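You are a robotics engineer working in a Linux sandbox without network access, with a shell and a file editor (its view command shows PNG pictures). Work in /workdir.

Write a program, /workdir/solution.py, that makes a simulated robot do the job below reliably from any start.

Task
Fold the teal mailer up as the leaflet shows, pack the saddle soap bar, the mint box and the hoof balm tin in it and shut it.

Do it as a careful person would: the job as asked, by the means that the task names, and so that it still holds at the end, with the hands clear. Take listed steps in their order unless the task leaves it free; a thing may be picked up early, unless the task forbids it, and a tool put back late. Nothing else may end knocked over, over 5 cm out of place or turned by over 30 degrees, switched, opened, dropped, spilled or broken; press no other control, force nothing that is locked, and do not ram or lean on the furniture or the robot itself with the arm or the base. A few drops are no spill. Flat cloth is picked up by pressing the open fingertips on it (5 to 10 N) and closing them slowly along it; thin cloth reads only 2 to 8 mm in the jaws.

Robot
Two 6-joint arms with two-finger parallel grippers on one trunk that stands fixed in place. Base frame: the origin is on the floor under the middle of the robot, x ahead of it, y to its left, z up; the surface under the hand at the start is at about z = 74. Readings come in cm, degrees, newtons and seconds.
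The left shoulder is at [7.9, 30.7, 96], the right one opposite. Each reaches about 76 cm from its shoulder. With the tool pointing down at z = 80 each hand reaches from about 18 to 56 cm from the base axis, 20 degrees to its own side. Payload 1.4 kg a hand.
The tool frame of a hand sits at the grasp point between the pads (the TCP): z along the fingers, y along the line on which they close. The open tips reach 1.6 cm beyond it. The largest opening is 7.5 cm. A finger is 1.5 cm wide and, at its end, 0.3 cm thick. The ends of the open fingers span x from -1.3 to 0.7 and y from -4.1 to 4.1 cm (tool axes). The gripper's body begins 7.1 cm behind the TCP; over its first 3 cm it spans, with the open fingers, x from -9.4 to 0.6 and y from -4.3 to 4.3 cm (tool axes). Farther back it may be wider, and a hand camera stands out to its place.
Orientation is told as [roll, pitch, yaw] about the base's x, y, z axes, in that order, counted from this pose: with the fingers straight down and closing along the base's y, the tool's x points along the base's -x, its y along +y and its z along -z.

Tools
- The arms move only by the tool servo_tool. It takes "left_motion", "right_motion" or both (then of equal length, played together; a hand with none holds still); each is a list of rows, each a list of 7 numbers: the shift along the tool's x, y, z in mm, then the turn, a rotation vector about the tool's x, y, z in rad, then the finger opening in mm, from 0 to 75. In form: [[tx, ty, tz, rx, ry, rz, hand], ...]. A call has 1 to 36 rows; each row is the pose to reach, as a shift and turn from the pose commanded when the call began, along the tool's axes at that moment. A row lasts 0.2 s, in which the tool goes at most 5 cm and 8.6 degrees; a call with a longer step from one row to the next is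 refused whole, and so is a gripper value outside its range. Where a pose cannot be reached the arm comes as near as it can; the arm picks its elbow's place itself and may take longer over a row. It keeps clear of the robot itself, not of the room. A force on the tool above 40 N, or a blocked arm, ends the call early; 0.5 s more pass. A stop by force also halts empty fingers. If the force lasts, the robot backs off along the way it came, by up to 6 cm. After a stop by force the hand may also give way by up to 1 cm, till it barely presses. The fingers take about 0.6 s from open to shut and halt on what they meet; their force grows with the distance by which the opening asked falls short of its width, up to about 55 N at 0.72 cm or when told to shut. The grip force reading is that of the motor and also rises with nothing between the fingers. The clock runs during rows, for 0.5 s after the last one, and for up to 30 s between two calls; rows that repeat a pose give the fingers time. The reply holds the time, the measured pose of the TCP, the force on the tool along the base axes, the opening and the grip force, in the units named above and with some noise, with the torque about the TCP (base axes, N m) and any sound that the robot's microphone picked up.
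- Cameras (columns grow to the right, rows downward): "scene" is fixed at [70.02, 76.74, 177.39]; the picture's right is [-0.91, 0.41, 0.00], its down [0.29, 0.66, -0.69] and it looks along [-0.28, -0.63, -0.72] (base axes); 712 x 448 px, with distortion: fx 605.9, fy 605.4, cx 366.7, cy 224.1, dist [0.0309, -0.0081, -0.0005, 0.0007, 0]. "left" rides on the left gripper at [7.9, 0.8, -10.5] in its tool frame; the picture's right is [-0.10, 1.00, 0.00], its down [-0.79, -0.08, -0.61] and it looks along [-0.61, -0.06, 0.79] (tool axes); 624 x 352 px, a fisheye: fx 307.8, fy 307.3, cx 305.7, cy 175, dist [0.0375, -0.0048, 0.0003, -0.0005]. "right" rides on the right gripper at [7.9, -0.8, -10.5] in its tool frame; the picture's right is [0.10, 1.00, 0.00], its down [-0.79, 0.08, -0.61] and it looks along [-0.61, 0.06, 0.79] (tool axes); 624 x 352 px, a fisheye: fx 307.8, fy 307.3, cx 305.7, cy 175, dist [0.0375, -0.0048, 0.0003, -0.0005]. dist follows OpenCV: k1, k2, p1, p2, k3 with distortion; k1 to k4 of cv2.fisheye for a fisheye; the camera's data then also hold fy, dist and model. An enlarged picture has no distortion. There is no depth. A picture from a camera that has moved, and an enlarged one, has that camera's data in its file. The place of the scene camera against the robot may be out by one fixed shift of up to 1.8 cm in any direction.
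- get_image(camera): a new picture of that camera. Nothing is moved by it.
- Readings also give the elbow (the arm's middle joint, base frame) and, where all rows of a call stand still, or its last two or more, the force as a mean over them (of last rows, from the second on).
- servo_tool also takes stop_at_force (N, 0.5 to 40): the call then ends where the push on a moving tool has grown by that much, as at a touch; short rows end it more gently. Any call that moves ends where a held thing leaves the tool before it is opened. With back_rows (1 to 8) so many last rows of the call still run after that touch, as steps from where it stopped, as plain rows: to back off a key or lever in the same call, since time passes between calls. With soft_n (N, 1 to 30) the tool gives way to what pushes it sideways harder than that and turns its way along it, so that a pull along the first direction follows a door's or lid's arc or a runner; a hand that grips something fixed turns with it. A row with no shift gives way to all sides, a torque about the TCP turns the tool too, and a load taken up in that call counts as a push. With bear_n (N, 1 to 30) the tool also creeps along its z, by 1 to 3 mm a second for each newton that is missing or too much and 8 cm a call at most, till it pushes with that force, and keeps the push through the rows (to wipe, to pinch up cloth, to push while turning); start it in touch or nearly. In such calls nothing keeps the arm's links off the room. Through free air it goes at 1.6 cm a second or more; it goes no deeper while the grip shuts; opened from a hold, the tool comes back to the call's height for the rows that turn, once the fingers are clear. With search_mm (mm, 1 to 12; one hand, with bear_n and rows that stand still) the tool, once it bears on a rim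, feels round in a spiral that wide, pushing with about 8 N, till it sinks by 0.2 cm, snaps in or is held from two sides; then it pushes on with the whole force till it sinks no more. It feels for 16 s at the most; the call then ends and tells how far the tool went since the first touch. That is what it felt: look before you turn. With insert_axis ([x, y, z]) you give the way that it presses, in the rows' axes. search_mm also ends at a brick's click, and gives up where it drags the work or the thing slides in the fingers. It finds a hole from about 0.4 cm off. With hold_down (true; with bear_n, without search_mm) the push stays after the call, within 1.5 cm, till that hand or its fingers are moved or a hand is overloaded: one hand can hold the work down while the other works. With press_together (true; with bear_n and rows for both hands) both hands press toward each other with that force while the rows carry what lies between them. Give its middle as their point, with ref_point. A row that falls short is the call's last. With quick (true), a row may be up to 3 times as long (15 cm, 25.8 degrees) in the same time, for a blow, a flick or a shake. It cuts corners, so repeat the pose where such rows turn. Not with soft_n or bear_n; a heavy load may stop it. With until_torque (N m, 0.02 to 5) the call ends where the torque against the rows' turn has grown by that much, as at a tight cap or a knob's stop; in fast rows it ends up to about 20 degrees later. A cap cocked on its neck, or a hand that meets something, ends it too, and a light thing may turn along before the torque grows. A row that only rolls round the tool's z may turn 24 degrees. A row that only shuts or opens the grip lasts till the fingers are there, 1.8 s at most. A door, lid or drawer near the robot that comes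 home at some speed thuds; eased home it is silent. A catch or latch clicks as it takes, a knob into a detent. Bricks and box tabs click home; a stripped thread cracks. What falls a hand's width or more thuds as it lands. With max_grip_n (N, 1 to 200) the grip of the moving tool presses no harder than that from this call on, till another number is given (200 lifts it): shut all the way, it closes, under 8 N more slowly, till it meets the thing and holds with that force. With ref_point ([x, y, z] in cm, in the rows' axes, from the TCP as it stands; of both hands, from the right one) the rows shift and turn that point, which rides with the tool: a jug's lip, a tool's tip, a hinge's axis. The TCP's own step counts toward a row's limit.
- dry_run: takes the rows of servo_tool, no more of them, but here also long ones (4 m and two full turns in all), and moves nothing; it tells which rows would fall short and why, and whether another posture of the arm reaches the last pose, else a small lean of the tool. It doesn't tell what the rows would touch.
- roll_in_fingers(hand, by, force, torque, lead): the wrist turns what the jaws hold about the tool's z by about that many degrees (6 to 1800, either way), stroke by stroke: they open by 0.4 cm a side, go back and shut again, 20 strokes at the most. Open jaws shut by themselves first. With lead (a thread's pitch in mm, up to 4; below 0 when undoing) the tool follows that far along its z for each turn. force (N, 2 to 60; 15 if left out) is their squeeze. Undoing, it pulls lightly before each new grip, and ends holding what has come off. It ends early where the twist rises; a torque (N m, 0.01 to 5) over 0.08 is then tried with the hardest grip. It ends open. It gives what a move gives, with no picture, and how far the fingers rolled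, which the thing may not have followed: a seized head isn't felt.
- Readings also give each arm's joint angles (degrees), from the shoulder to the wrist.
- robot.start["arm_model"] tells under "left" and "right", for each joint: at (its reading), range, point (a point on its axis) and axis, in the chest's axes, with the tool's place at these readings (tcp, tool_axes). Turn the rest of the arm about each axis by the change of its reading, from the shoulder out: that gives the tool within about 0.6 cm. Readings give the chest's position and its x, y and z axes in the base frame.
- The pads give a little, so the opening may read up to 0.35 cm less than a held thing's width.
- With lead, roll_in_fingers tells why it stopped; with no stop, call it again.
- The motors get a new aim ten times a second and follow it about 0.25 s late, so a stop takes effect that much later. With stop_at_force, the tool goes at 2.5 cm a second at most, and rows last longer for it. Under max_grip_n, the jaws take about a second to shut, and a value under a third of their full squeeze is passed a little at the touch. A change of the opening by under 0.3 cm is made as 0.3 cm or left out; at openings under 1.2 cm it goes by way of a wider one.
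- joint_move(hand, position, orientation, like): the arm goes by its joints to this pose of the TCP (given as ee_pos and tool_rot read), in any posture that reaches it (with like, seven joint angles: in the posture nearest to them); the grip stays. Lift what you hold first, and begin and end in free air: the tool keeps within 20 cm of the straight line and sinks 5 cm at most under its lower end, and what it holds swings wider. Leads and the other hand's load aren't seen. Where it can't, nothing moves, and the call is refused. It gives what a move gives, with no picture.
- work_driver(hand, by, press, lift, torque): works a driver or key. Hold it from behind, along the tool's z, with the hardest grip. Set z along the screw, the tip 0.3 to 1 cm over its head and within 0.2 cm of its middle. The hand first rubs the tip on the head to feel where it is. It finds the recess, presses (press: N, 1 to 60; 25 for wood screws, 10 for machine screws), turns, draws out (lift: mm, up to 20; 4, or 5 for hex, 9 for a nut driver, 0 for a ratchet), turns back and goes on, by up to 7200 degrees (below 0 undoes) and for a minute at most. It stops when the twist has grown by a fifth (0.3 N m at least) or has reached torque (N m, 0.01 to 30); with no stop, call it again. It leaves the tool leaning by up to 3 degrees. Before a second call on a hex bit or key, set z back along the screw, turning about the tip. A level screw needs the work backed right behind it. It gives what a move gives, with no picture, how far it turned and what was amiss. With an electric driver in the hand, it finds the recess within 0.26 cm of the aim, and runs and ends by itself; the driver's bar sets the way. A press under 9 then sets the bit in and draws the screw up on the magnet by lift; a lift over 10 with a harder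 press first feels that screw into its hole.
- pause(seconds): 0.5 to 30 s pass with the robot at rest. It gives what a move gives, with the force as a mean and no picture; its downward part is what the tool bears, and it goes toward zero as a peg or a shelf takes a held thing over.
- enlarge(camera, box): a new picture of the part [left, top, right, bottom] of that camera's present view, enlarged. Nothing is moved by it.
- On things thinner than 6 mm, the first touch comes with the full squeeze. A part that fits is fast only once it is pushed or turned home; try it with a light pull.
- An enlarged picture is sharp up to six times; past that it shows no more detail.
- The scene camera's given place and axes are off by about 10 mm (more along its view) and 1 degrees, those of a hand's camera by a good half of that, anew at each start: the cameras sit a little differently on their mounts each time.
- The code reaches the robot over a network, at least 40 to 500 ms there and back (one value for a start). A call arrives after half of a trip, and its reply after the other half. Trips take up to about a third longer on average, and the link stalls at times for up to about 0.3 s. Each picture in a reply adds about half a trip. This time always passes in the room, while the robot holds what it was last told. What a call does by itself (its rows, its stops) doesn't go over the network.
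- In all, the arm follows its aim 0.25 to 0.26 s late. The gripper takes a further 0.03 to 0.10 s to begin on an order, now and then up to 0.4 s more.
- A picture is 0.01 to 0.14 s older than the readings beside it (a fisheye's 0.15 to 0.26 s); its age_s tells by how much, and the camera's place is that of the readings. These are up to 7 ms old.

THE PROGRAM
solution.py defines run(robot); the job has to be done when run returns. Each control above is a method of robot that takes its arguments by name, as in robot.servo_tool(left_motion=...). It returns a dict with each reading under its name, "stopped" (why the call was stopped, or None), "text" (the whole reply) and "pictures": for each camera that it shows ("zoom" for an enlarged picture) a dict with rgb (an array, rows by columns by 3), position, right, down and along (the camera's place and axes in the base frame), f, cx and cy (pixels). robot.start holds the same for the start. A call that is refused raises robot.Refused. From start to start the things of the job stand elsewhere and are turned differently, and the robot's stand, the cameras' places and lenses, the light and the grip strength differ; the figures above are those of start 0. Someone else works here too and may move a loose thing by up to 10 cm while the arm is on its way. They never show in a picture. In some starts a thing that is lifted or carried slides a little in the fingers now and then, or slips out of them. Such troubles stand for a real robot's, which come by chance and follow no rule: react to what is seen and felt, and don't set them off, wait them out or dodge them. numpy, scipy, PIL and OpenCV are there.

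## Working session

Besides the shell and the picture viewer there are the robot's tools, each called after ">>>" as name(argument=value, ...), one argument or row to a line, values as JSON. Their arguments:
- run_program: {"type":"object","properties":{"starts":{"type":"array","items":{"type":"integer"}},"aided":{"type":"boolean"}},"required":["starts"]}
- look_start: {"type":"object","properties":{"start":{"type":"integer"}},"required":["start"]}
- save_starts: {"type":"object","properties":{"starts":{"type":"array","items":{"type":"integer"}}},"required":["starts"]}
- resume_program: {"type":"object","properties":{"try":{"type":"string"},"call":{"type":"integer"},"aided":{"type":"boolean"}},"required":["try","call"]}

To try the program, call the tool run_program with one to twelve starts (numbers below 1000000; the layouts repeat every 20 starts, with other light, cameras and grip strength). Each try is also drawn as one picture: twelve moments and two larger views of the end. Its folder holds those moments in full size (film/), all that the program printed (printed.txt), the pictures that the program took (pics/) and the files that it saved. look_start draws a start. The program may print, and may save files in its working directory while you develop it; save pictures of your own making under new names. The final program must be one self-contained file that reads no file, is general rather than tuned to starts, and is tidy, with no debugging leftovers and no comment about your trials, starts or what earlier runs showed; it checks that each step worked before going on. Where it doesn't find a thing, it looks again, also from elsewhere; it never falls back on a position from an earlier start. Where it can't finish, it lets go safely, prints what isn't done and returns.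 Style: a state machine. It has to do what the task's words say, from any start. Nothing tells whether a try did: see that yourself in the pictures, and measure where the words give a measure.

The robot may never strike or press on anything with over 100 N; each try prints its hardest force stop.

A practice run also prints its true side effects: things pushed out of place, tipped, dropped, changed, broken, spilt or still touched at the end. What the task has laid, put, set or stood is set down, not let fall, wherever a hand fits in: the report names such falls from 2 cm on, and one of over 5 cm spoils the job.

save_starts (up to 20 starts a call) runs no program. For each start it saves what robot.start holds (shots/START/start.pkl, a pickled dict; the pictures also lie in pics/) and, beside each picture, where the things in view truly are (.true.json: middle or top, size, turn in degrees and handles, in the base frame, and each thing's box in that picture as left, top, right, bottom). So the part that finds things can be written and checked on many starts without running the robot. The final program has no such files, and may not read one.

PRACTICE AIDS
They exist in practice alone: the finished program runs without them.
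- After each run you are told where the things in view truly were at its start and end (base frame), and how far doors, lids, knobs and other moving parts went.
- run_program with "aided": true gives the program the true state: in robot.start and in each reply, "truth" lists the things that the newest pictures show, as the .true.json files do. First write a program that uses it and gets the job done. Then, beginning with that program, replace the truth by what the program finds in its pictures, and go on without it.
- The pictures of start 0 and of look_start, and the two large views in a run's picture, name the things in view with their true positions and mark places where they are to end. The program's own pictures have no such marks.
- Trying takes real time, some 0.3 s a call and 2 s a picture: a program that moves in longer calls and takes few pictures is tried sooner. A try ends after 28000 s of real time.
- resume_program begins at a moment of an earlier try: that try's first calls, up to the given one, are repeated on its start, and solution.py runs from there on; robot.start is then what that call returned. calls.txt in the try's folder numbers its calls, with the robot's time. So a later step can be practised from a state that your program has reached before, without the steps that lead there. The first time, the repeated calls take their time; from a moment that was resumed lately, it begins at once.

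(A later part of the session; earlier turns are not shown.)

View /workdir/view/a.png

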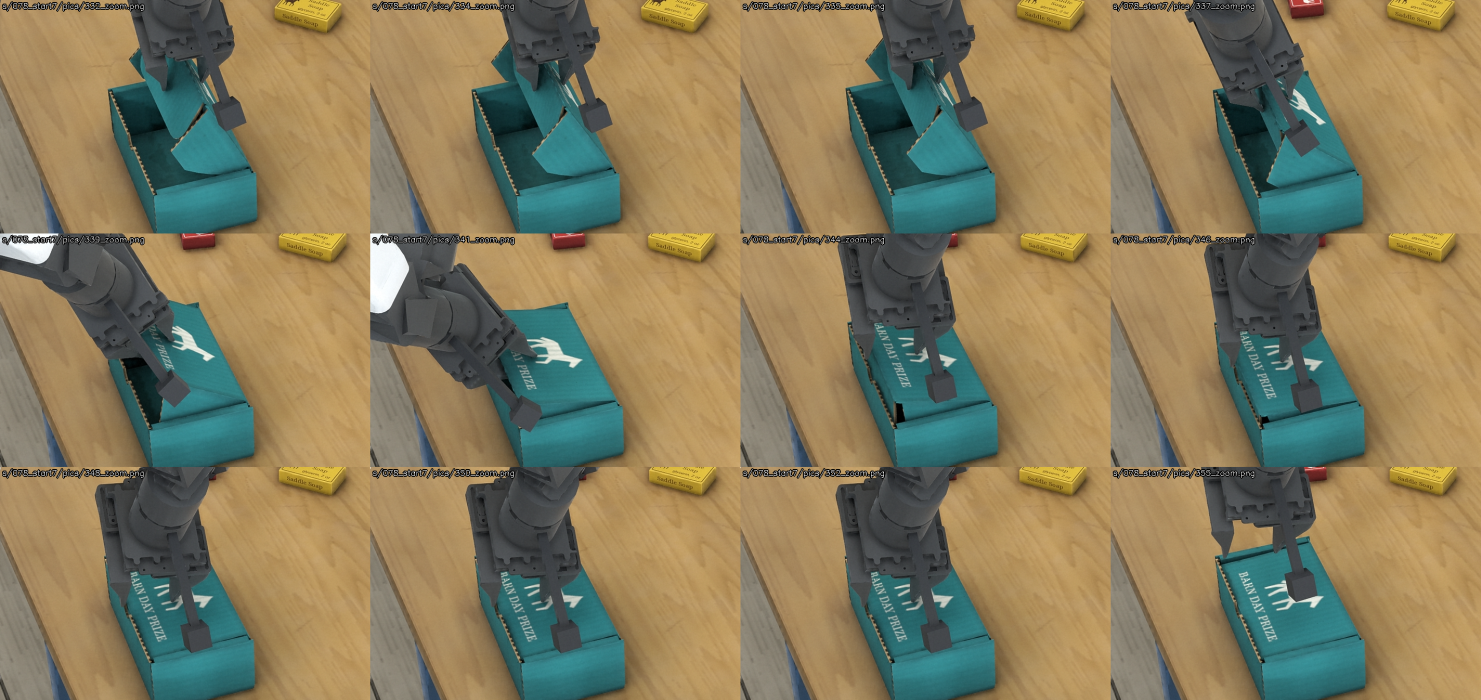

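```bash
cd /workdir
wc -l src/*.py dev/*.py | tail -70; cat src/a_base.py
```

```text
   275 src/b_model.py
   140 src/c_rig.py
   416 src/d_moves.py
    24 dev/body.py
    10 dev/build.py
    62 dev/dry.py
    18 dev/e1.py
    24 dev/e2.py
     9 dev/e3.py
    22 dev/e4.py
    28 dev/e5.py
    13 dev/e6.py
    27 dev/e7.py
    30 dev/e8.py
    48 dev/e9.py
    38 dev/f1.py
    24 dev/f2.py
    13 dev/g1.py
     7 dev/g10.py
    12 dev/g11.py
     8 dev/g12.py
     8 dev/g13.py
     4 dev/g14.py
    28 dev/g15.py
    17 dev/g16.py
    14 dev/g17.py
    12 dev/g18.py
    12 dev/g19.py
    18 dev/g2.py
     6 dev/g20.py
    25 dev/g21.py
    10 dev/g22.py
    20 dev/g23.py
    10 dev/g24.py
     5 dev/g25.py
    10 dev/g26.py
     6 dev/g27.py
    19 dev/g28.py
    19 dev/g29.py
    18 dev/g3.py
    10 dev/g30.py
     6 dev/g31.py
    25 dev/g32.py
    21 dev/g33.py
     9 dev/g34.py
    11 dev/g35.py
     9 dev/g36.py
    14 dev/g37.py
    12 dev/g38.py
     7 dev/g39.py
    16 dev/g4.py
     8 dev/g5.py
     9 dev/g6.py
    13 dev/g7.py
    18 dev/g8.py
    17 dev/g9.py
    59 dev/hooks.py
    11 dev/k1.py
    21 dev/kin0.py
    23 dev/lab.py
    58 dev/lib0.py
    15 dev/montage.py
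     3 dev/reach.py
    18 dev/rect.py
    35 dev/rig1.py
    53 dev/rig2.py
    84 dev/vis0.py
    15 dev/x0.py
    19 dev/x1.py
  2292 total
"""Folds the teal mailer, packs the soap, the mint box and the tin in it and shuts it.

Lengths are in cm, angles in degrees, forces in N. The mailer's frame has its origin on the table
under the middle of the base, X to the right, Y toward the lid and Z up.
"""
import re
from collections import namedtuple

import cv2
import numpy as np
from scipy.optimize import least_squares
from scipy.spatial.transform import Rotation

TABLE = 74.0
HANDS = ('left', 'right')
SIDE = {'left': -1, 'right': 1}
OTHER = {'left': 'right', 'right': 'left'}
EX, EY, EZ = np.eye(3)


class Setback(Exception):
    """A step did not work out; it may be tried again after a new look."""


# ---------------------------------------------------------------- geometry

def vec(*values):
    return np.array(values, float)


def unit(v):
    return np.asarray(v, float) / (np.linalg.norm(v, axis=-1, keepdims=True) + 1e-12)


def sind(angle):
    return np.sin(np.radians(angle))


def cosd(angle):
    return np.cos(np.radians(angle))


def wrap(angle, period=360):
    return (angle + period / 2) % period - period / 2


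def rotvec(v):
    return Rotation.from_rotvec(v, degrees=True).as_matrix()


def logrot(R):
    return Rotation.from_matrix(R).as_rotvec(degrees=True)


def rot(axis, angle):
    return rotvec(np.multiply.outer(angle, axis))


DOWN = np.diag([-1.0, 1.0, -1.0])


def tool(yaw=0.0, lean=(0.0, 0.0)):
    """Attitude in the mailer's frame. At yaw 0 the camera is at the front and the fingers close
    along X; lean tells by how many degrees the tips then point toward X and Y."""
    return rotvec([lean[1], -lean[0], 0]) @ rot(EZ, yaw + 90) @ DOWN


# ---------------------------------------------------------------- arms

JOINT_LOW = vec(-148, -88, 2, -88, 2, -118)
JOINT_HIGH = vec(173, 118, 175, 88, 178, 118)
STIFFNESS = np.radians(vec(80, 80, 80, 10, 10, 10))     # N m per degree
DEAD_BAND = vec(0.38, 1.15, 0.87, 0.85, 0.9, 0.9)       # by so much friction holds a joint back
DROOP = vec(0, 0.1, 0.14, 0.1, 0, 0)
BACKLASH = vec(0.2, 0.12, 0.06, 0.1, 0.1, 0.08)
UPPER_ARM, FOREARM, WRIST_LINK, HAND_LINK = 26.4, vec(24.5, 0, 6), 7.4, vec(4.4, 0, 16.63)
LINK_MASSES = vec(1.3, 1.0, 0.45, 0.4, 0.6)
FLANGE = np.array([[0, 0, 1.0], [0, 1, 0], [-1, 0, 0]])
TIP = vec(0, 0, 1.6)

Chain = namedtuple('Chain', 'tcp R origins axes')


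def arm_base(side):
    return vec(6, -30 * side, 96)


def forward(side, q):
    """The tool's pose and each joint's origin and axis for angles q (..., 6)."""
    q1, q2, q3, q4, q5, q6 = np.moveaxis(np.asarray(q, float), -1, 0)
    R1 = rot(EZ, side * q1)
    R3 = R1 @ rot(EY, q2 + q3 - 90)
    R4 = R3 @ rot(EY, q4)
    R5 = R4 @ rot(EZ, -side * (q5 - 90))
    R = R5 @ rot(EX, side * q6) @ FLANGE
    shoulder = arm_base(side) + 2 * R1[..., 0]
    elbow = shoulder + UPPER_ARM * (R1 @ rot(EY, q2))[..., 2]
    knuckle = elbow + R3 @ FOREARM
    wrist = knuckle + WRIST_LINK * R4[..., 0]
    origins = [shoulder - 2 * R1[..., 0], shoulder, elbow, knuckle, wrist, wrist]
    axes = [side * R1[..., 2], R1[..., 1], R1[..., 1], R1[..., 1], -side * R4[..., 2], side * R5[..., 0]]
    return Chain(wrist + R @ HAND_LINK, R, np.stack(origins, -2), np.stack(axes, -2))


def inverse(side, tcp, R):
    """Joint angles for a pose of the tool, and their least distance from a limit (below 0: out of reach)."""
    wrist = tcp - R @ HAND_LINK - arm_base(side)
    swing = np.degrees(np.arctan2(wrist[1], wrist[0]))
    pitch, yaw, roll = Rotation.from_matrix(rot(EZ, -swing) @ R @ FLANGE.T).as_euler('YZX', degrees=True)
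    out = np.hypot(*wrist[:2]) - 2 - WRIST_LINK * cosd(pitch)
    up = wrist[2] + WRIST_LINK * sind(pitch)
    span, fore = np.hypot(out, up), np.linalg.norm(FOREARM)

    def corner(a, b, c):
        return np.degrees(np.arccos(np.clip((a * a + b * b - c * c) / (2 * a * b), -1, 1)))

    q2 = 90 - np.degrees(np.arctan2(up, out)) - corner(UPPER_ARM, span, fore)
    q3 = 180 - corner(UPPER_ARM, fore, span) + np.degrees(np.arctan2(FOREARM[2], FOREARM[0]))
    q = vec(side * swing, q2, q3, pitch - q2 - q3 + 90, 90 - side * yaw, side * roll)
    return q, min((q - JOINT_LOW).min(), (JOINT_HIGH - q).min(), 4 * (UPPER_ARM + fore - span - 0.5))


def joint_torques(chain, point, force):
    """N m at each joint for a force at a point."""
    return (chain.axes * np.cross(point - chain.origins, force)).sum(-1) / 100


def weight_torques(chain):
    _, shoulder, elbow, knuckle, wrist, _ = chain.origins
    centres = [(shoulder + elbow) / 2, (elbow + knuckle) / 2, knuckle, wrist, wrist + 8 * chain.R[:, 2]]
    return sum(joint_torques(chain, centre, -9.81 * mass * EZ) * (np.arange(6) <= last)
               for centre, mass, last in zip(centres, LINK_MASSES, (1, 2, 2, 3, 5)))


class Arm:
    """What lies between an arm's readings and its true pose: joint offsets, sag and the camera's seat."""

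    PRIOR = np.r_[np.zeros(6), 0, 0.1, 0.3, 0.3, 0.3, 0, np.zeros(6)]
    SPREAD = np.r_[1, 1, 1.5, 3, 3, 3, 1e-3, 0.15, 0.3, 0.5, 0.5, 1e-3, 0.4, 0.4, 0.4, 0.7, 0.7, 0.7]

    def __init__(self, hand, start):
        self.side = SIDE[hand]
        self.errors = self.PRIOR.copy()
        chain, picture = forward(self.side, read_joints(start, hand)), start['pictures'][hand]
        self.seat = chain.R.T @ (picture['position'] - chain.tcp), chain.R.T @ picture_axes(picture)

    def deviation(self, q, lead):
        sag = self.errors[6:12] * weight_torques(forward(self.side, q))
        return self.errors[:6] + sag - BACKLASH * lead / DEAD_BAND

    def camera(self, q_true):
        chain = forward(self.side, q_true)
        position, axes = self.seat[0] + self.errors[12:15], self.seat[1] @ rotvec(self.errors[15:])
        return chain.tcp + chain.R @ position, chain.R @ axes


def read_joints(reply, hand):
    return np.array(reply[hand + '_joint angles'], float)[[0, 1, 3, 4, 5, 6]]


def picture_axes(picture):
    return Rotation.from_matrix(np.stack([picture[k] for k in ('right', 'down', 'along')], 1)).as_matrix()
```

```bash
cd /workdir && cat src/c_rig.py
```

```text
# ---------------------------------------------------------------- motion

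Pose = namedtuple('Pose', 'tip R gap push at', defaults=(0.0, np.zeros(3), TIP))
Pose.__doc__ = """Place of the point between the fingertips, attitude, opening, and the push on the work
with the point of the tool where it acts."""

ROW_SHIFT, ROW_TURN, ROWS_IN_CALL = 4.8, 8.2, 36


def between(a, b, part):
    R = rotvec(part * logrot(b.R @ a.R.T)) @ a.R
    return Pose(a.tip + part * (b.tip - a.tip), R, *(x + part * (y - x) for x, y in zip(a[2:], b[2:])))


def turn_between(a, b):
    return np.linalg.norm(logrot(a @ b.T))


def read_pose(reply, hand, gap):
    R = Rotation.from_euler('xyz', reply[hand + '_tool_rot'], degrees=True).as_matrix() @ DOWN
    return Pose(vec(*reply[hand + '_ee_pos']), R, gap)


class Hand(Arm):
    """Turns wanted poses and pushes into aims for the soft, sticky joints."""

    def __init__(self, hand, start):
        super().__init__(hand, start)
        self.name = hand
        self.take_over(start, min(start[hand + '_finger_gap'], 7.5))

    def take_over(self, reply, gap):
        """Goes on from where the arm is read to be, as at the start and after a stop."""
        self.aim, self.lead = read_pose(reply, self.name, gap), np.zeros(6)
        self.pose = self.measured(reply)._replace(gap=gap)
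        self.q = self.joints(self.pose)[0]

    def measured(self, reply):
        q = read_joints(reply, self.name)
        chain = forward(self.side, q + self.deviation(q, self.lead))
        return Pose(chain.tcp + chain.R @ TIP, chain.R, reply[self.name + '_finger_gap'])

    def joints(self, pose):
        return inverse(self.side, pose.tip - pose.R @ TIP, pose.R)

    def reaches(self, *poses, margin=6):
        return all(self.joints(pose)[1] >= margin for pose in poses)

    def aim_at(self, pose):
        """The pose of the TCP to ask for, so that the tool takes up this pose and pushes as it tells."""
        q = self.joints(pose)[0]
        self.lead = np.clip(self.lead + 6 * (q - self.q), -DEAD_BAND, DEAD_BAND)
        self.q, self.pose = q, pose
        chain = forward(self.side, q)
        give = joint_torques(chain, chain.tcp + chain.R @ pose.at, pose.push) / STIFFNESS
        q = np.clip(q - self.deviation(q, self.lead) + self.lead - DROOP + give, JOINT_LOW, JOINT_HIGH)
        return Pose(*forward(self.side, q)[:2], pose.gap)

    def row(self, aim):
        shift, turn = self.aim.R.T @ (aim.tip - self.aim.tip), logrot(self.aim.R.T @ aim.R)
        return [*map(float, np.r_[10 * shift, np.radians(turn), np.clip(10 * aim.gap, 0, 75)])]


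class Rig:
    """Both arms and their cameras."""

    def __init__(self, robot):
        self.robot, self.reply = robot, robot.start
        self.hands = {hand: Hand(hand, robot.start) for hand in HANDS}
        self.sounds, self.adrift = [], True

    def move(self, paths, speed=2.5, turn=5.0, rest=0, **options):
        """Takes each hand through its poses, in straight lines and in step with the other hand.
        speed and turn are per row of 0.2 s; rest rows at the end let the arm catch up."""
        legs = max(map(len, paths.values()))
        paths = {hand: [self.hands[hand].pose, *path] + path[-1:] * (legs - len(path)) for hand, path in paths.items()}
        steps = {hand: [] for hand in paths}
        for leg in range(legs):
            ends = {hand: path[leg:leg + 2] for hand, path in paths.items()}
            count = int(np.ceil(max(max(np.linalg.norm(b.tip - a.tip) / speed, turn_between(a.R, b.R) / turn,
                                        np.linalg.norm(b.push - a.push) / 2.5, abs(b.gap - a.gap) / speed / 2, 0.5)
                                    for a, b in ends.values())))
            for hand, (a, b) in ends.items():
                steps[hand] += [between(a, b, (i + 1) / count) for i in range(count)]
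        self.play({hand: poses + poses[-1:] * rest for hand, poses in steps.items()}, **options)

    def play(self, steps, **options):
        if not all(self.hands[hand].reaches(*poses, margin=-1) for hand, poses in steps.items()):
            raise Setback('a pose is out of reach')
        aims = [{hand: self.hands[hand].aim_at(pose) for hand, pose in zip(steps, poses)}
                for poses in zip(*steps.values())]
        while aims:
            aims = self.send(aims, options)

    def send(self, aims, options):
        """Sends as many of the aims as fit into one call and gives those that are still to go."""
        before = {hand: arm.aim for hand, arm in self.hands.items()}
        rows, last = [], before
        for aim in aims:
            count = 1 + int(max(max(np.linalg.norm(pose.tip - last[hand].tip) / ROW_SHIFT,
                                    turn_between(pose.R, last[hand].R) / ROW_TURN) for hand, pose in aim.items()))
            rows += [{hand: between(last[hand], pose, (i + 1) / count) for hand, pose in aim.items()}
                     for i in range(count)]
            last = aim
        sent = rows[:ROWS_IN_CALL]
        self.note(self.robot.servo_tool(**options, **{hand + '_motion': [self.hands[hand].row(row[hand]) for row in sent]
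                                                      for hand in sent[0]}))
        for hand, aim in sent[-1].items():
            self.hands[hand].aim = aim
        trouble = self.reply['stopped'] or ('short by' in self.reply['text'] and 'an arm fell short')
        if not trouble:
            return rows[ROWS_IN_CALL:]
        self.adrift = True
        row = re.search(r'row (\d+)', trouble)
        if row and 'left the tool' in trouble:
            for hand, arm in self.hands.items():
                arm.aim = read_pose(self.reply, hand, arm.aim.gap)
            return [{**before, **aim} for aim in rows[min(int(row[1]), len(sent)) - 1:]]
        for arm in self.hands.values():
            arm.take_over(self.reply, arm.aim.gap)
        raise Setback(trouble)

    def note(self, reply):
        self.reply = reply
        self.sounds += [line for line in reply['text'].splitlines() if 'click' in line.lower()]

    def wait(self, seconds=0.5):
        self.note(self.robot.pause(seconds=seconds))

    def at(self, hand):
        return self.hands[hand].measured(self.reply)

    def view(self, hand, picture=None):
        picture = picture or self.robot.get_image(camera=hand)['pictures'][hand]
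        arm = self.hands[hand]
        R = picture_axes(picture) @ arm.seat[1].T
        q = inverse(arm.side, picture['position'] - R @ arm.seat[0], R)[0]
        return View(hand, picture, q, arm.lead, arm.camera(q + arm.deviation(q, arm.lead)))
```

```bash
cd /workdir && cat src/d_moves.py
```

```text
# ---------------------------------------------------------------- strokes

NO_PUSH = np.zeros(3)
OUTER_PAD = vec(0, -3.75, 1.6)
CORNER = vec(0.7, 0, 1.6)
STRADDLE = tool(90, (-30, 0))
SET_TIME = 7        # s for which a crease is held bent, so that it springs back less


def swing(out, up, angle):
    """A flap's direction and its normal, once it is turned by angle from out toward up."""
    return cosd(angle) * out + sind(angle) * up, cosd(angle) * up - sind(angle) * out


def steps(first, last, step):
    return np.linspace(first, last, 1 + int(np.ceil(abs(last - first) / step)))


class Moves:
    """The strokes that fold the card. Their poses are told in the mailer's frame as for the right hand,
    by the place of the tool's point that does the work, and are mirrored for the left hand."""

    def __init__(self, rig, mailer):
        self.rig, self.mailer = rig, mailer

    def placed(self, hand, pose, mailer=None):
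        mailer, side = mailer or self.mailer, SIDE[hand]
        mirror, at = vec(side, 1, 1), pose.at * vec(1, side, 1)
        R = mailer.R @ (mirror[:, None] * pose.R * vec(1, side, 1))
        return Pose(mailer.world(mirror * pose.tip) - R @ (at - TIP), R, pose.gap, mailer.R @ (mirror * pose.push), at)

    def go(self, hand, *poses, **options):
        self.rig.move({hand: [self.placed(hand, pose) for pose in poses]}, **options)

    def where(self, hand):
        pose = self.rig.at(hand)
        return self.mailer.local(pose.tip + pose.R @ (self.rig.hands[hand].pose.at - TIP)) * vec(SIDE[hand], 1, 1)

    def shut(self, hand, force=200):
        """Shuts the jaws where they are and gives the width that they hold."""
        self.rig.move({hand: [self.rig.hands[hand].pose._replace(gap=0)]}, speed=4, rest=3, max_grip_n=force)
        return self.rig.at(hand).gap

    def hold(self, hand, x, y, force=22, above=5, lean=(-38, 0), brace=0.0):
        """Presses the fingertips on card that lies flat; brace is the share that pushes toward the other hand."""
        def pose(z, push=0):
            return Pose(vec(x, y, z), tool(90, lean), 0, -push * vec(brace, 0, 1))

        self.go(hand, pose(above))
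        self.go(hand, pose(1.2), pose(0.4), pose(0.4, force), speed=1.2, rest=1)

    def clasp(self, hand, x=5.0, wall=90, force=18, height=1.8, opening=5.5):
        """Pinches the front wall, which holds it at that angle, and presses the mailer down by it."""
        R = rot(EX, 90 - wall) @ STRADDLE

        def pose(away, gap, push=0):
            place = vec(x, -HALF_DEPTH, 0) + height * swing(-EY, EZ, wall)[0]
            return Pose(place - away * R[:, 2], R, gap, -push * EZ)

        self.go(hand, pose(9, opening))
        self.go(hand, pose(0, opening), pose(0, 2), speed=1.2)
        self.shut(hand)
        self.go(hand, pose(0, 0, force), rest=1)

    def tilt(self, hand, angle=5):
        """Rolls the clasped mailer toward this hand, so that its far side flap lifts; gives the pose before."""
        before, turn = self.rig.hands[hand].pose, rot(self.mailer.R[:, 1], SIDE[hand] * angle)
        pivot = self.mailer.world(SIDE[hand] * HALF_WIDTH * EX)
        self.rig.move({hand: [before._replace(push=NO_PUSH), Pose(pivot + turn @ (before.tip - pivot), turn @ before.R)]},
                      turn=2, rest=1)
        return before

    def unclasp(self, hand):
        pose = self.rig.hands[hand].pose._replace(push=NO_PUSH)
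        free = pose._replace(gap=5)
        self.rig.move({hand: [pose, free, free, free._replace(tip=free.tip - 9 * free.R[:, 2])]}, speed=1.5)

    def let_go(self, hand, rise=5):
        pose = self.rig.hands[hand].pose._replace(push=NO_PUSH)
        self.rig.move({hand: [pose, pose._replace(tip=pose.tip + rise * EZ)]})

    def drag(self, spot, R, gap, goal):
        """Slides the mailer to goal under both hands' fingertips."""
        def poses(z, push=0, mailer=None):
            return {hand: self.placed(hand, Pose(vec(*spot, z), R, gap, -push * EZ), mailer) for hand in HANDS}

        def run(*stages, **options):
            self.rig.move({hand: [stage[hand] for stage in stages] for hand in HANDS}, **options)

        run(poses(5), rest=1)
        run(poses(1.2), poses(CARD), poses(CARD, 5), speed=1, rest=1)
        start, end = poses(CARD, 5), poses(CARD, 5, goal)
        pull = {hand: 2.5 * unit(end[hand].tip - start[hand].tip) for hand in HANDS}
        run(*({hand: stage[hand]._replace(push=stage[hand].push + pull[hand]) for hand in HANDS}
              for stage in (start, end)), poses(CARD, 3, goal), speed=0.7, turn=2, rest=2)
        self.mailer = goal
        run(poses(CARD), poses(5), speed=1.5)

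    def scoop(self, hand, hinge, length, lean, peak, press=10):
        """Presses a pad against a flat flap's cut edge and carries that edge up along its arc."""
        def pose(place, push=NO_PUSH):
            return Pose(place, tool(0, lean), 3.5, push, TIP - 1.75 * EY)

        def arc(angle):
            push = -press * swing(EX, EZ, angle / 2)[0] + min(angle / 6, 1.5) * EZ
            return pose(hinge + length * swing(EX, EZ, angle)[0], push)

        landing = hinge + (length + 0.7) * EX
        self.go(hand, pose(landing + 3 * EZ))
        self.go(hand, pose(landing + EZ), pose(landing + 0.2 * EZ), pose(landing + 0.2 * EZ, -3 * EZ),
                speed=0.6, rest=2)
        hinge = hinge + self.where(hand)[2] * EZ
        self.go(hand, pose(arc(0).tip, -2 * EX - 3 * EZ), pose(arc(0).tip, -press * EX - 3 * EZ), arc(0), speed=0.3)
        for angle in steps(16, peak + 26, 5):
            self.go(hand, arc(angle), speed=0.3, rest=1)
            out, _, up = self.where(hand) - hinge
            if up > length * sind(peak) or np.hypot(out, up) < length - 2:
                break
        self.go(hand, pose(arc(peak).tip), pose(landing + 0.7 * EX + up * EZ), speed=1)
        return np.hypot(out, up) > length - 2

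    def scoop_wing(self, hand):
        return self.scoop(hand, vec(WING_HINGE, 17.2, 0), WING_END - WING_HINGE, (-10, 15), 24)

    @staticmethod
    def shovel(hinge, angle, push=0.0, x=6.8):
        """The lower pad under the lid, which is raised by angle about the crease at Y = hinge."""
        along, normal = swing(EY, EZ, angle)
        R = rot(EX, angle / 2) @ rot(EZ, -12) @ tool(0, (-70 - min(angle / 6, 5), 0))
        return Pose(vec(x, hinge, 0.3) + (13.3 - hinge) * along, R, 7.5, push * normal, OUTER_PAD)

    def slide_under_lid(self, hand):
        start, end = self.shovel(0, 0, x=14.5), self.shovel(0, 0, x=6.5)
        self.go(hand, Pose(vec(18, 13, 6), tool(0, (-35, 15)), 7.5), start._replace(tip=start.tip + vec(1, 0, 4)))
        self.go(hand, start, start._replace(push=-EZ), speed=1, rest=1)
        self.go(hand, end._replace(push=-EZ - 2 * EX), speed=0.7, rest=1)

    def tip_base(self, hand):
        """With the front wall held down, raises all the rest and so breaks the front crease."""
        self.go(hand, *(self.shovel(-HALF_DEPTH, angle, min(angle / 4, 2)) for angle in steps(0, 56, 4)),
                speed=1.4, rest=2)
        self.go(hand, *(self.shovel(-HALF_DEPTH, angle) for angle in steps(56, 0, 7)), speed=2.4)

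    def raise_back_wall(self, hand):
        self.go(hand, *(self.shovel(HALF_DEPTH, angle, min(angle / 2, 3.5)) for angle in steps(0, 76, 5)),
                speed=0.8, rest=2)

    def bend_back_wall(self, hand, press=15):
        """Takes the raised lid in the jaws and carries it forward and down, upright as it is. That sets the
        back wall upright and leaves the lid leaning back, out of the way."""
        def pose(wall, lid, gap, push=NO_PUSH, away=0.0):
            R = rot(EX, lid - 90) @ tool(90, (-64, 0))
            foot, up = vec(6.8, HALF_DEPTH, CARD / 2), swing(EY, EZ, wall)[0]
            tip = foot + HEIGHT * up + 3.7 * swing(EY, EZ, lid)[0] + max(gap - CARD, 0) / 2 * R[:, 1] - away * R[:, 2]
            return Pose(foot + 4 * up, R, gap, push, TIP + R.T @ (foot + 4 * up - tip))

        def carry(wall, force):
            return pose(wall, 75, 0, force * swing(EY, EZ, wall + 15)[1])

        self.go(hand, pose(82, 82, 7.5, -EY), pose(82, 82, 2, -EY), speed=1.2, rest=1)
        self.shut(hand)
        self.go(hand, *(carry(wall, 7) for wall in steps(95, 140, 7)), carry(148, press), speed=0.5, rest=1)
        self.rig.wait(SET_TIME)
        self.go(hand, *(carry(wall, 0) for wall in steps(145, 100, 15)), speed=1)
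        self.go(hand, pose(100, 75, 1)._replace(gap=7.5), rest=1)
        self.go(hand, pose(100, 82, 1, away=9)._replace(gap=7.5), speed=2)

    def right_back_wall(self, hand):
        """Pushes the back wall upright again after the ears have tipped it out."""
        def pose(angle, push=0.0, away=0.0):
            along, normal = swing(EY, EZ, angle)
            place = vec(7.5 + away, HALF_DEPTH, CARD / 2) + 4 * along - 0.8 * normal
            return Pose(place, tool(0, (-70, 0)), 0, push * normal)

        start = self.mailer['back'] - 15
        self.go(hand, pose(start, 0, 9), pose(start))
        self.go(hand, pose(85, 1), pose(99, 2), speed=0.8, rest=2)
        self.go(hand, pose(70), pose(70, 0, 9), speed=1.5)

    def bend_front_wall(self, hand, press=12):
        """Takes the raised edge on the finger's side, then bends the wall over with the tip till it has set."""
        hinge, rest = vec(3, -HALF_DEPTH, CARD / 2), min(self.mailer['front'], 70)

        def pose(angle, push=5.2):
            along, normal = swing(-EY, EZ, angle)
            if angle < 80:
                place, push = hinge + (FRONT_END - HALF_DEPTH) * along - vec(0, 0.65, 2), 0.6 * push * EY
            else:
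                place = hinge + 4.6 * along - np.interp(angle, (100, 150), (0.5, 0.25)) * normal
                push = push * swing(-EY, EZ, angle - 10)[1]
            return Pose(np.maximum(place, vec(-99, -99, 0.3)), tool(90, (-38, 8)), 0, push)

        first, last = pose(rest, 0), pose(72, 0)
        self.go(hand, first._replace(tip=first.tip + vec(0, -1.2, 3)), first._replace(tip=first.tip - 1.2 * EY),
                speed=1.2, rest=1)
        self.go(hand, first, *map(pose, steps(rest, 140, 6)), speed=0.7, rest=2)
        self.go(hand, pose(149, press), speed=0.7)
        self.rig.wait(SET_TIME)
        self.go(hand, *(pose(angle, 0) for angle in steps(146, 72, 12)), last._replace(tip=last.tip + 6 * EZ),
                speed=1.2)

    def right_front_wall(self, hand):
        """Pushes the front wall upright again after the ears have tipped it out."""
        def pose(angle, push=0.0, away=0.0):
            along, normal = swing(-EY, EZ, angle)
            place = vec(7.8 + away, -HALF_DEPTH, CARD / 2) + 4 * along - 1.1 * normal
            return Pose(place, tool(0, (-61, 0)), 0, push * normal)

        start = self.mailer['front'] - 15
        self.go(hand, pose(start, 0, 6), pose(start))
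        self.go(hand, pose(80, 0.5), pose(100, 2), speed=0.8, rest=2)
        self.go(hand, pose(70), pose(70, 0, 9), speed=1.5)

    def fold_ear(self, hand, wall):
        """Circles the ear's hinge with the fingertip, low down, where the push tips the wall least."""
        back = 1 if wall == 'back' else -1
        up, inward = swing(back * EY, EZ, self.mailer[wall])
        hinge = vec(EAR_HINGE, back * HALF_DEPTH, CARD / 2) + 2.0 * up
        rest = min(self.mailer[f'{hand} {wall} ear'], 40)

        def pose(angle, push=0.0, away=0.0):
            along, normal = swing(EX, inward, angle)
            R = rot(EZ, -np.interp(angle, (40, 130), (0, 20 + 20 * back))) @ tool(0, (-61, 0))
            return Pose(hinge + 3.2 * along - 0.6 * normal - away * R[:, 2], R, 0, push * normal)

        behind = pose(rest - 35)
        behind = behind._replace(tip=behind.tip + min(rest, 0) / 25 * inward)
        self.go(hand, behind._replace(tip=behind.tip - 7 * behind.R[:, 2]))
        self.go(hand, behind, speed=1.5, rest=1)
        self.go(hand, *(pose(angle, 1.6) for angle in steps(rest - 10, 160 + 8 * back, 12)), speed=0.8)
        self.rig.wait(SET_TIME / 2)
        self.go(hand, *map(pose, steps(150, 65, 20)), pose(65, 0, 8), speed=1.5)

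    @staticmethod
    def side_wall(outer, inner, reach):
        """The point on the inner wall's underside at reach from its hinge, and the way into the card there,
        with the outer wall at the angle outer and the inner one at the angle inner to the table."""
        along, normal = swing(EX, EZ, inner)
        corner = (vec(HALF_WIDTH, 0, CARD / 2) + (TOP_HINGE - HALF_WIDTH) * swing(EX, EZ, outer)[0]
                  + (INNER_HINGE - TOP_HINGE) * swing(EX, EZ, max(0.72 * outer + 0.28 * inner, min(inner - 50, 180)))[0])
        return corner + reach * along - CARD / 2 * normal, normal

    def raise_side(self, hand):
        """Slides the lower finger under the side flap while the other hand tilts the mailer, and stands it up."""
        def pose(outer, inner, push=0.0, away=0.0):
            place, normal = self.side_wall(outer, inner, 2.5)
            R = rot(EY, 68) @ tool(0, (0, 20))
            return Pose(np.maximum(place + vec(away, 0, 0), vec(-99, -99, 0.5)), R, 7.5, push * normal, OUTER_PAD)

        start = pose(0, 0, away=5)
        self.go(hand, start._replace(tip=start.tip + 4 * EZ))
        self.go(hand, start, speed=1.2)
        level = self.tilt(OTHER[hand])
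        self.go(hand, pose(0, 0), speed=1, rest=1)
        self.rig.move({OTHER[hand]: [level._replace(push=NO_PUSH), level]})
        self.go(hand, *(pose(angle, 1.1 * angle, min(angle / 10, 1.2)) for angle in steps(5, 90, 8)), speed=1.1, rest=2)
        self.go(hand, pose(90, 120, 1.5), speed=1.1, rest=2)
        self.go(hand, pose(90, 100), pose(70, 80), pose(45, 55), pose(45, 55, away=5), speed=2)

    def roll_side(self, hand):
        """One fingertip leads the inner wall over and down while the other holds the outer wall up."""
        def pose(outer, inner, load=1.0, away=0.0):
            place = self.side_wall(outer, inner, np.interp(inner, (130, 170, 215, 240), (2.2, 1.5, 1.5, 2.3)))[0]
            lean = min((270 - inner) / 2, 60)
            gap = (HALF_WIDTH + CARD / 2 - place[0]) / cosd(lean) if inner >= 150 else 3.4
            push = vec(np.interp(inner, (85, 115, 150, 180), (-1.3, -3.3, -1.8, 0.7)), 0,
                       np.interp(inner, (100, 120, 155, 225, 245), (0, -1.7, -5.5, -6, 0)))
            return Pose(place + away * EX, rot(EY, lean) @ tool(0, (0, 20)), gap, load * push, TIP + gap / 2 * EY)

        self.go(hand, pose(48, 60, 0, 4), rest=1)
        self.go(hand, pose(48, 60, 0), pose(70, 85), pose(89, 110), speed=1.2, rest=2)
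        self.go(hand, *(pose(90, inner) for inner in steps(118, 235, 8)), speed=0.6, turn=4, rest=1)
        return self.where(hand)[0] < EAR_HINGE - 0.6

    def pinch_side(self, inner, lean, reach=4.6, squeeze=0.0, press=0.0):
        """The side wall between the fingers, with the inner fingertip low and the outer finger on its ridge."""
        place, across = self.side_wall(90, inner, reach)[0], swing(EX, EZ, lean)[0]
        ridge = vec(HALF_WIDTH + CARD / 2, 0, HEIGHT + CARD / 2)
        gap = max((ridge - place) @ across, (ridge - place)[0] / cosd(lean))
        return Pose(place + gap / 2 * across, rot(EY, -lean) @ tool(0, (0, 20)), gap - squeeze, -press * EZ)

    def lock_side(self, hand, lean=16):
        """Lifts the inner wall's tab along the floor as the jaws close, then draws it down into its slot.
        Tells whether it clicked; the hand stays, and holds the mailer by this wall."""
        clicks = len(self.rig.sounds)
        self.go(hand, self.pinch_side(238, -8, 3), self.pinch_side(240, 5, 4), self.pinch_side(243, lean),
                speed=0.6, turn=4, rest=1)
        self.go(hand, self.pinch_side(250, lean), *(self.pinch_side(inner, lean, squeeze=0.2, press=3) for inner in (258, 270)),
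                speed=0.4, rest=2)
        self.go(hand, self.pinch_side(270, 0, squeeze=0.2, press=11), turn=3, rest=4)
        return len(self.rig.sounds) > clicks

    def press_ridge(self, hand, force=22):
        """Presses a rolled side wall down from above, so that its tab clicks home."""
        def pose(z, gap=0, push=0):
            return Pose(vec(EAR_HINGE - 0.15, 0, z), tool(0, (0, 10)), gap, -push * EZ)

        self.go(hand, pose(9), rest=1)
        self.go(hand, pose(7.2), pose(6.6), pose(6.6, push=force), speed=0.8, rest=3)
        self.go(hand, pose(6.6), pose(10), speed=1.5)

    def on_lid(self, x, reach, ahead=0.0):
        """The point at reach from the lid's hinge and so far ahead of its inner face."""
        up, inward = swing(EY, EZ, self.mailer['back'] + self.mailer['lid'])
        hinge = vec(x, HALF_DEPTH, CARD / 2) + HEIGHT * swing(EY, EZ, self.mailer['back'])[0]
        return hinge + reach * up + ahead * inward

    def lid_turn(self, more=0.0):
        """The turn from an upright lid to the lid as it leans."""
        return rot(EX, self.mailer['back'] + self.mailer['lid'] - 90 + more)

    def clasp_lid(self, hand, slope=80):
        """Takes the open lid between the fingers from the side, stands it up to slope and pinches it."""
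        def pose(angle, gap, ahead=0.0, push=0.0, away=0.0):
            R = rot(EX, max(angle, slope) - 90) @ tool(90, (-66, 0))
            along, normal = swing(EY, EZ, angle)
            return Pose(self.on_lid(6.6, 0) + 5.2 * along + ahead * normal - away * R[:, 2], R, gap, push * normal)

        start = min(self.mailer['back'] + self.mailer['lid'], slope)
        self.go(hand, pose(start, 7.5, away=10))
        self.go(hand, pose(start, 7.5), speed=1.5)
        self.go(hand, *(pose(angle, 4, 1.8, 2.5) for angle in steps(start, slope + 18, 8)), pose(slope, 2), speed=1)
        self.mailer = self.mailer.but({'lid': slope - self.mailer['back']})
        return self.shut(hand)

    def circle(self, hand, pose, hinge, axis, angle, peak, force, **options):
        """Leads a flap round its hinge along pose(angle, push). Each step starts from where the flap is felt
        to be, and the push grows where it lags. Gives the angle that it reached."""
        for _ in range(12):
            goal = min(angle + 30, peak + 4)
            self.go(hand, pose((angle + goal) / 2, force), pose(goal, force), speed=1.2, turn=6, rest=1, **options)
            wanted, found = (np.cross(axis, place - hinge) for place in (pose(goal, force).tip, self.where(hand)))
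            lag = np.degrees(np.arctan2(np.cross(found, wanted) @ axis, found @ wanted))
            angle, force = goal - lag, np.clip(force + 0.13 * lag, 1, 13)
            if angle > peak - 5:
                break
        return angle

    def fold_tuck(self, hand, peak=132):
        """From above, the fingertip leads the tuck flap over and down. The other hand holds the lid,
        which still gives a little."""
        hinge, slope = self.on_lid(0.5, LID_LENGTH), self.mailer['back'] + self.mailer['lid']

        def pose(angle, load=1.0, rise=0.0):
            along, normal = swing(EY, EZ, slope + angle)
            give = load * np.interp(angle, (0, 30, 100, 135), (0, -1, -1, -0.5))
            place = hinge + 4.4 * along - np.interp(angle, (20, 90), (0.45, 0.15)) * normal + vec(0, give, rise)
            R = (rot(EX, np.interp(angle, (0, 70, 100, 135), (16, 8, 15, 32)))
                 @ tool(90, (np.interp(angle, (60, 120), (-46, -25)), 0)))
            push = np.interp(angle, (70, 110), (5.5, 4.4)) * swing(EY, EZ, slope + min(angle, 40 + 0.6 * angle))[1]
            return Pose(place, R, 0, load * push, CORNER)

        rest = min(self.mailer['tuck'], 60)
        self.go(hand, pose(rest - 25, 0, 3))
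        self.go(hand, pose(rest - 25, 0), speed=1.2, rest=1)
        self.go(hand, *map(pose, steps(rest - 5, peak, 9)), speed=0.35, turn=4)
        self.rig.wait(SET_TIME)
        self.go(hand, *(pose(angle, 0) for angle in steps(peak - 10, 65, 15)), pose(65, 0, 3), speed=1.5)

    def fold_wing(self, hand, give, peak=162):
        """Circles the wing's hinge with the fingertip; at the end the lid gives way by so much."""
        turn = self.lid_turn()

        def pose(angle, push=0.0, away=0.0):
            along, normal = swing(EX, -turn[:, 1], angle)
            R = rot(turn[:, 2], -np.interp(angle, (40, 130), (8, 42))) @ tool(0, (-72, 0))
            place = self.on_lid(WING_HINGE, 5.2, -np.interp(angle, (110, 160), (0, give))) + 4 * along - 0.15 * normal
            return Pose(place - away * R[:, 2], R, 0, push * normal, CORNER)

        rest = min(self.mailer[f'{hand} wing'], 50)
        self.go(hand, pose(rest - 30, away=7))
        self.go(hand, pose(rest - 30), speed=1.5, rest=1)
        self.circle(hand, pose, self.on_lid(WING_HINGE, 5.2), -turn[:, 2], rest - 5, peak, 2.2)
        self.rig.wait(SET_TIME / 2)
        self.go(hand, *map(pose, steps(peak - 10, 65, 20)), pose(65, 0, 8), speed=1.5)

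    @staticmethod
    def on_closing_lid(opening, back_from_edge=0.0):
        """A point on the lid's middle line, with the lid at that angle above the rim."""
        return vec(0.5, HALF_DEPTH, HEIGHT + CARD / 2) + (LID_LENGTH - back_from_edge) * swing(-EY, EZ, opening)[0]

    def take_lid(self, hand):
        """One fingertip bends the tuck flap well in and draws the lid over; then the jaws pinch the two."""
        def pose(opening, tuck, gap, push=NO_PUSH, rise=0.0):
            along, normal = swing(EY, EZ, 180 - opening + tuck)
            place = self.on_closing_lid(opening) + 3.4 * along - 0.15 * normal + rise * EZ
            return Pose(place, rot(EX, np.interp(opening, (70, 100), (0, 8))) @ tool(90, (-35, 0)), gap, push,
                        CORNER + gap / 2 * EY)

        opening, tuck = 180 - self.mailer['back'] - self.mailer['lid'], self.mailer['tuck']
        self.go(hand, pose(opening, tuck, 6, rise=3))
        self.go(hand, pose(opening, tuck, 6, rise=0.6), pose(opening, tuck, 6, -1.5 * EZ), speed=0.8, rest=1)
        self.go(hand, pose(min(opening, 92), 103, 5.5, -3 * EZ), pose(80, 118, 5, vec(0, 0.5, -4)),
                pose(64, 124, 3.7, vec(0, 0.5, -4.5)), speed=0.4, rest=1)
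        self.go(hand, pose(63, 134, 2.8, -4.5 * EZ), speed=0.3, rest=2)

    def lower_lid(self, hand):
        """Carries the pinched tuck flap in behind the front wall; the rear finger then goes on with the lid alone."""
        def pinch(opening):
            R = rot(EX, 65 - opening) @ tool(90, (-35, 0))
            place = self.on_closing_lid(opening) + 3.15 * swing(EY, EZ, -opening - 23)[0]
            return Pose(place, R, 2.8, -4.5 * EZ, CORNER)

        def press(opening, lean, gap, force):
            place = self.on_closing_lid(opening, 3.3) + 0.15 * EZ
            return Pose(place, rot(EX, lean) @ tool(90, (-35, 0)), gap, -force * EZ, CORNER - gap / 2 * EY)

        for a, b in ((60, 48), (42, 36), (30, 23)):
            self.go(hand, *map(pinch, steps(a, b, 6)), speed=0.5, turn=3, rest=1)
        self.go(hand, press(23, 36, 3.4, 4), press(21, 15, 4.5, 4), press(17, -8, 5, 4), speed=0.5, turn=4)
        self.go(hand, press(8, -8, 5, 5), speed=0.5, rest=1)
        self.go(hand, press(0, -8, 5, 8), speed=0.5, rest=1)
        self.go(hand, press(0, -8, 5, 16), speed=0.5, rest=3)
        self.go(hand, press(0, -8, 5, 26), speed=0.5, rest=3)
```

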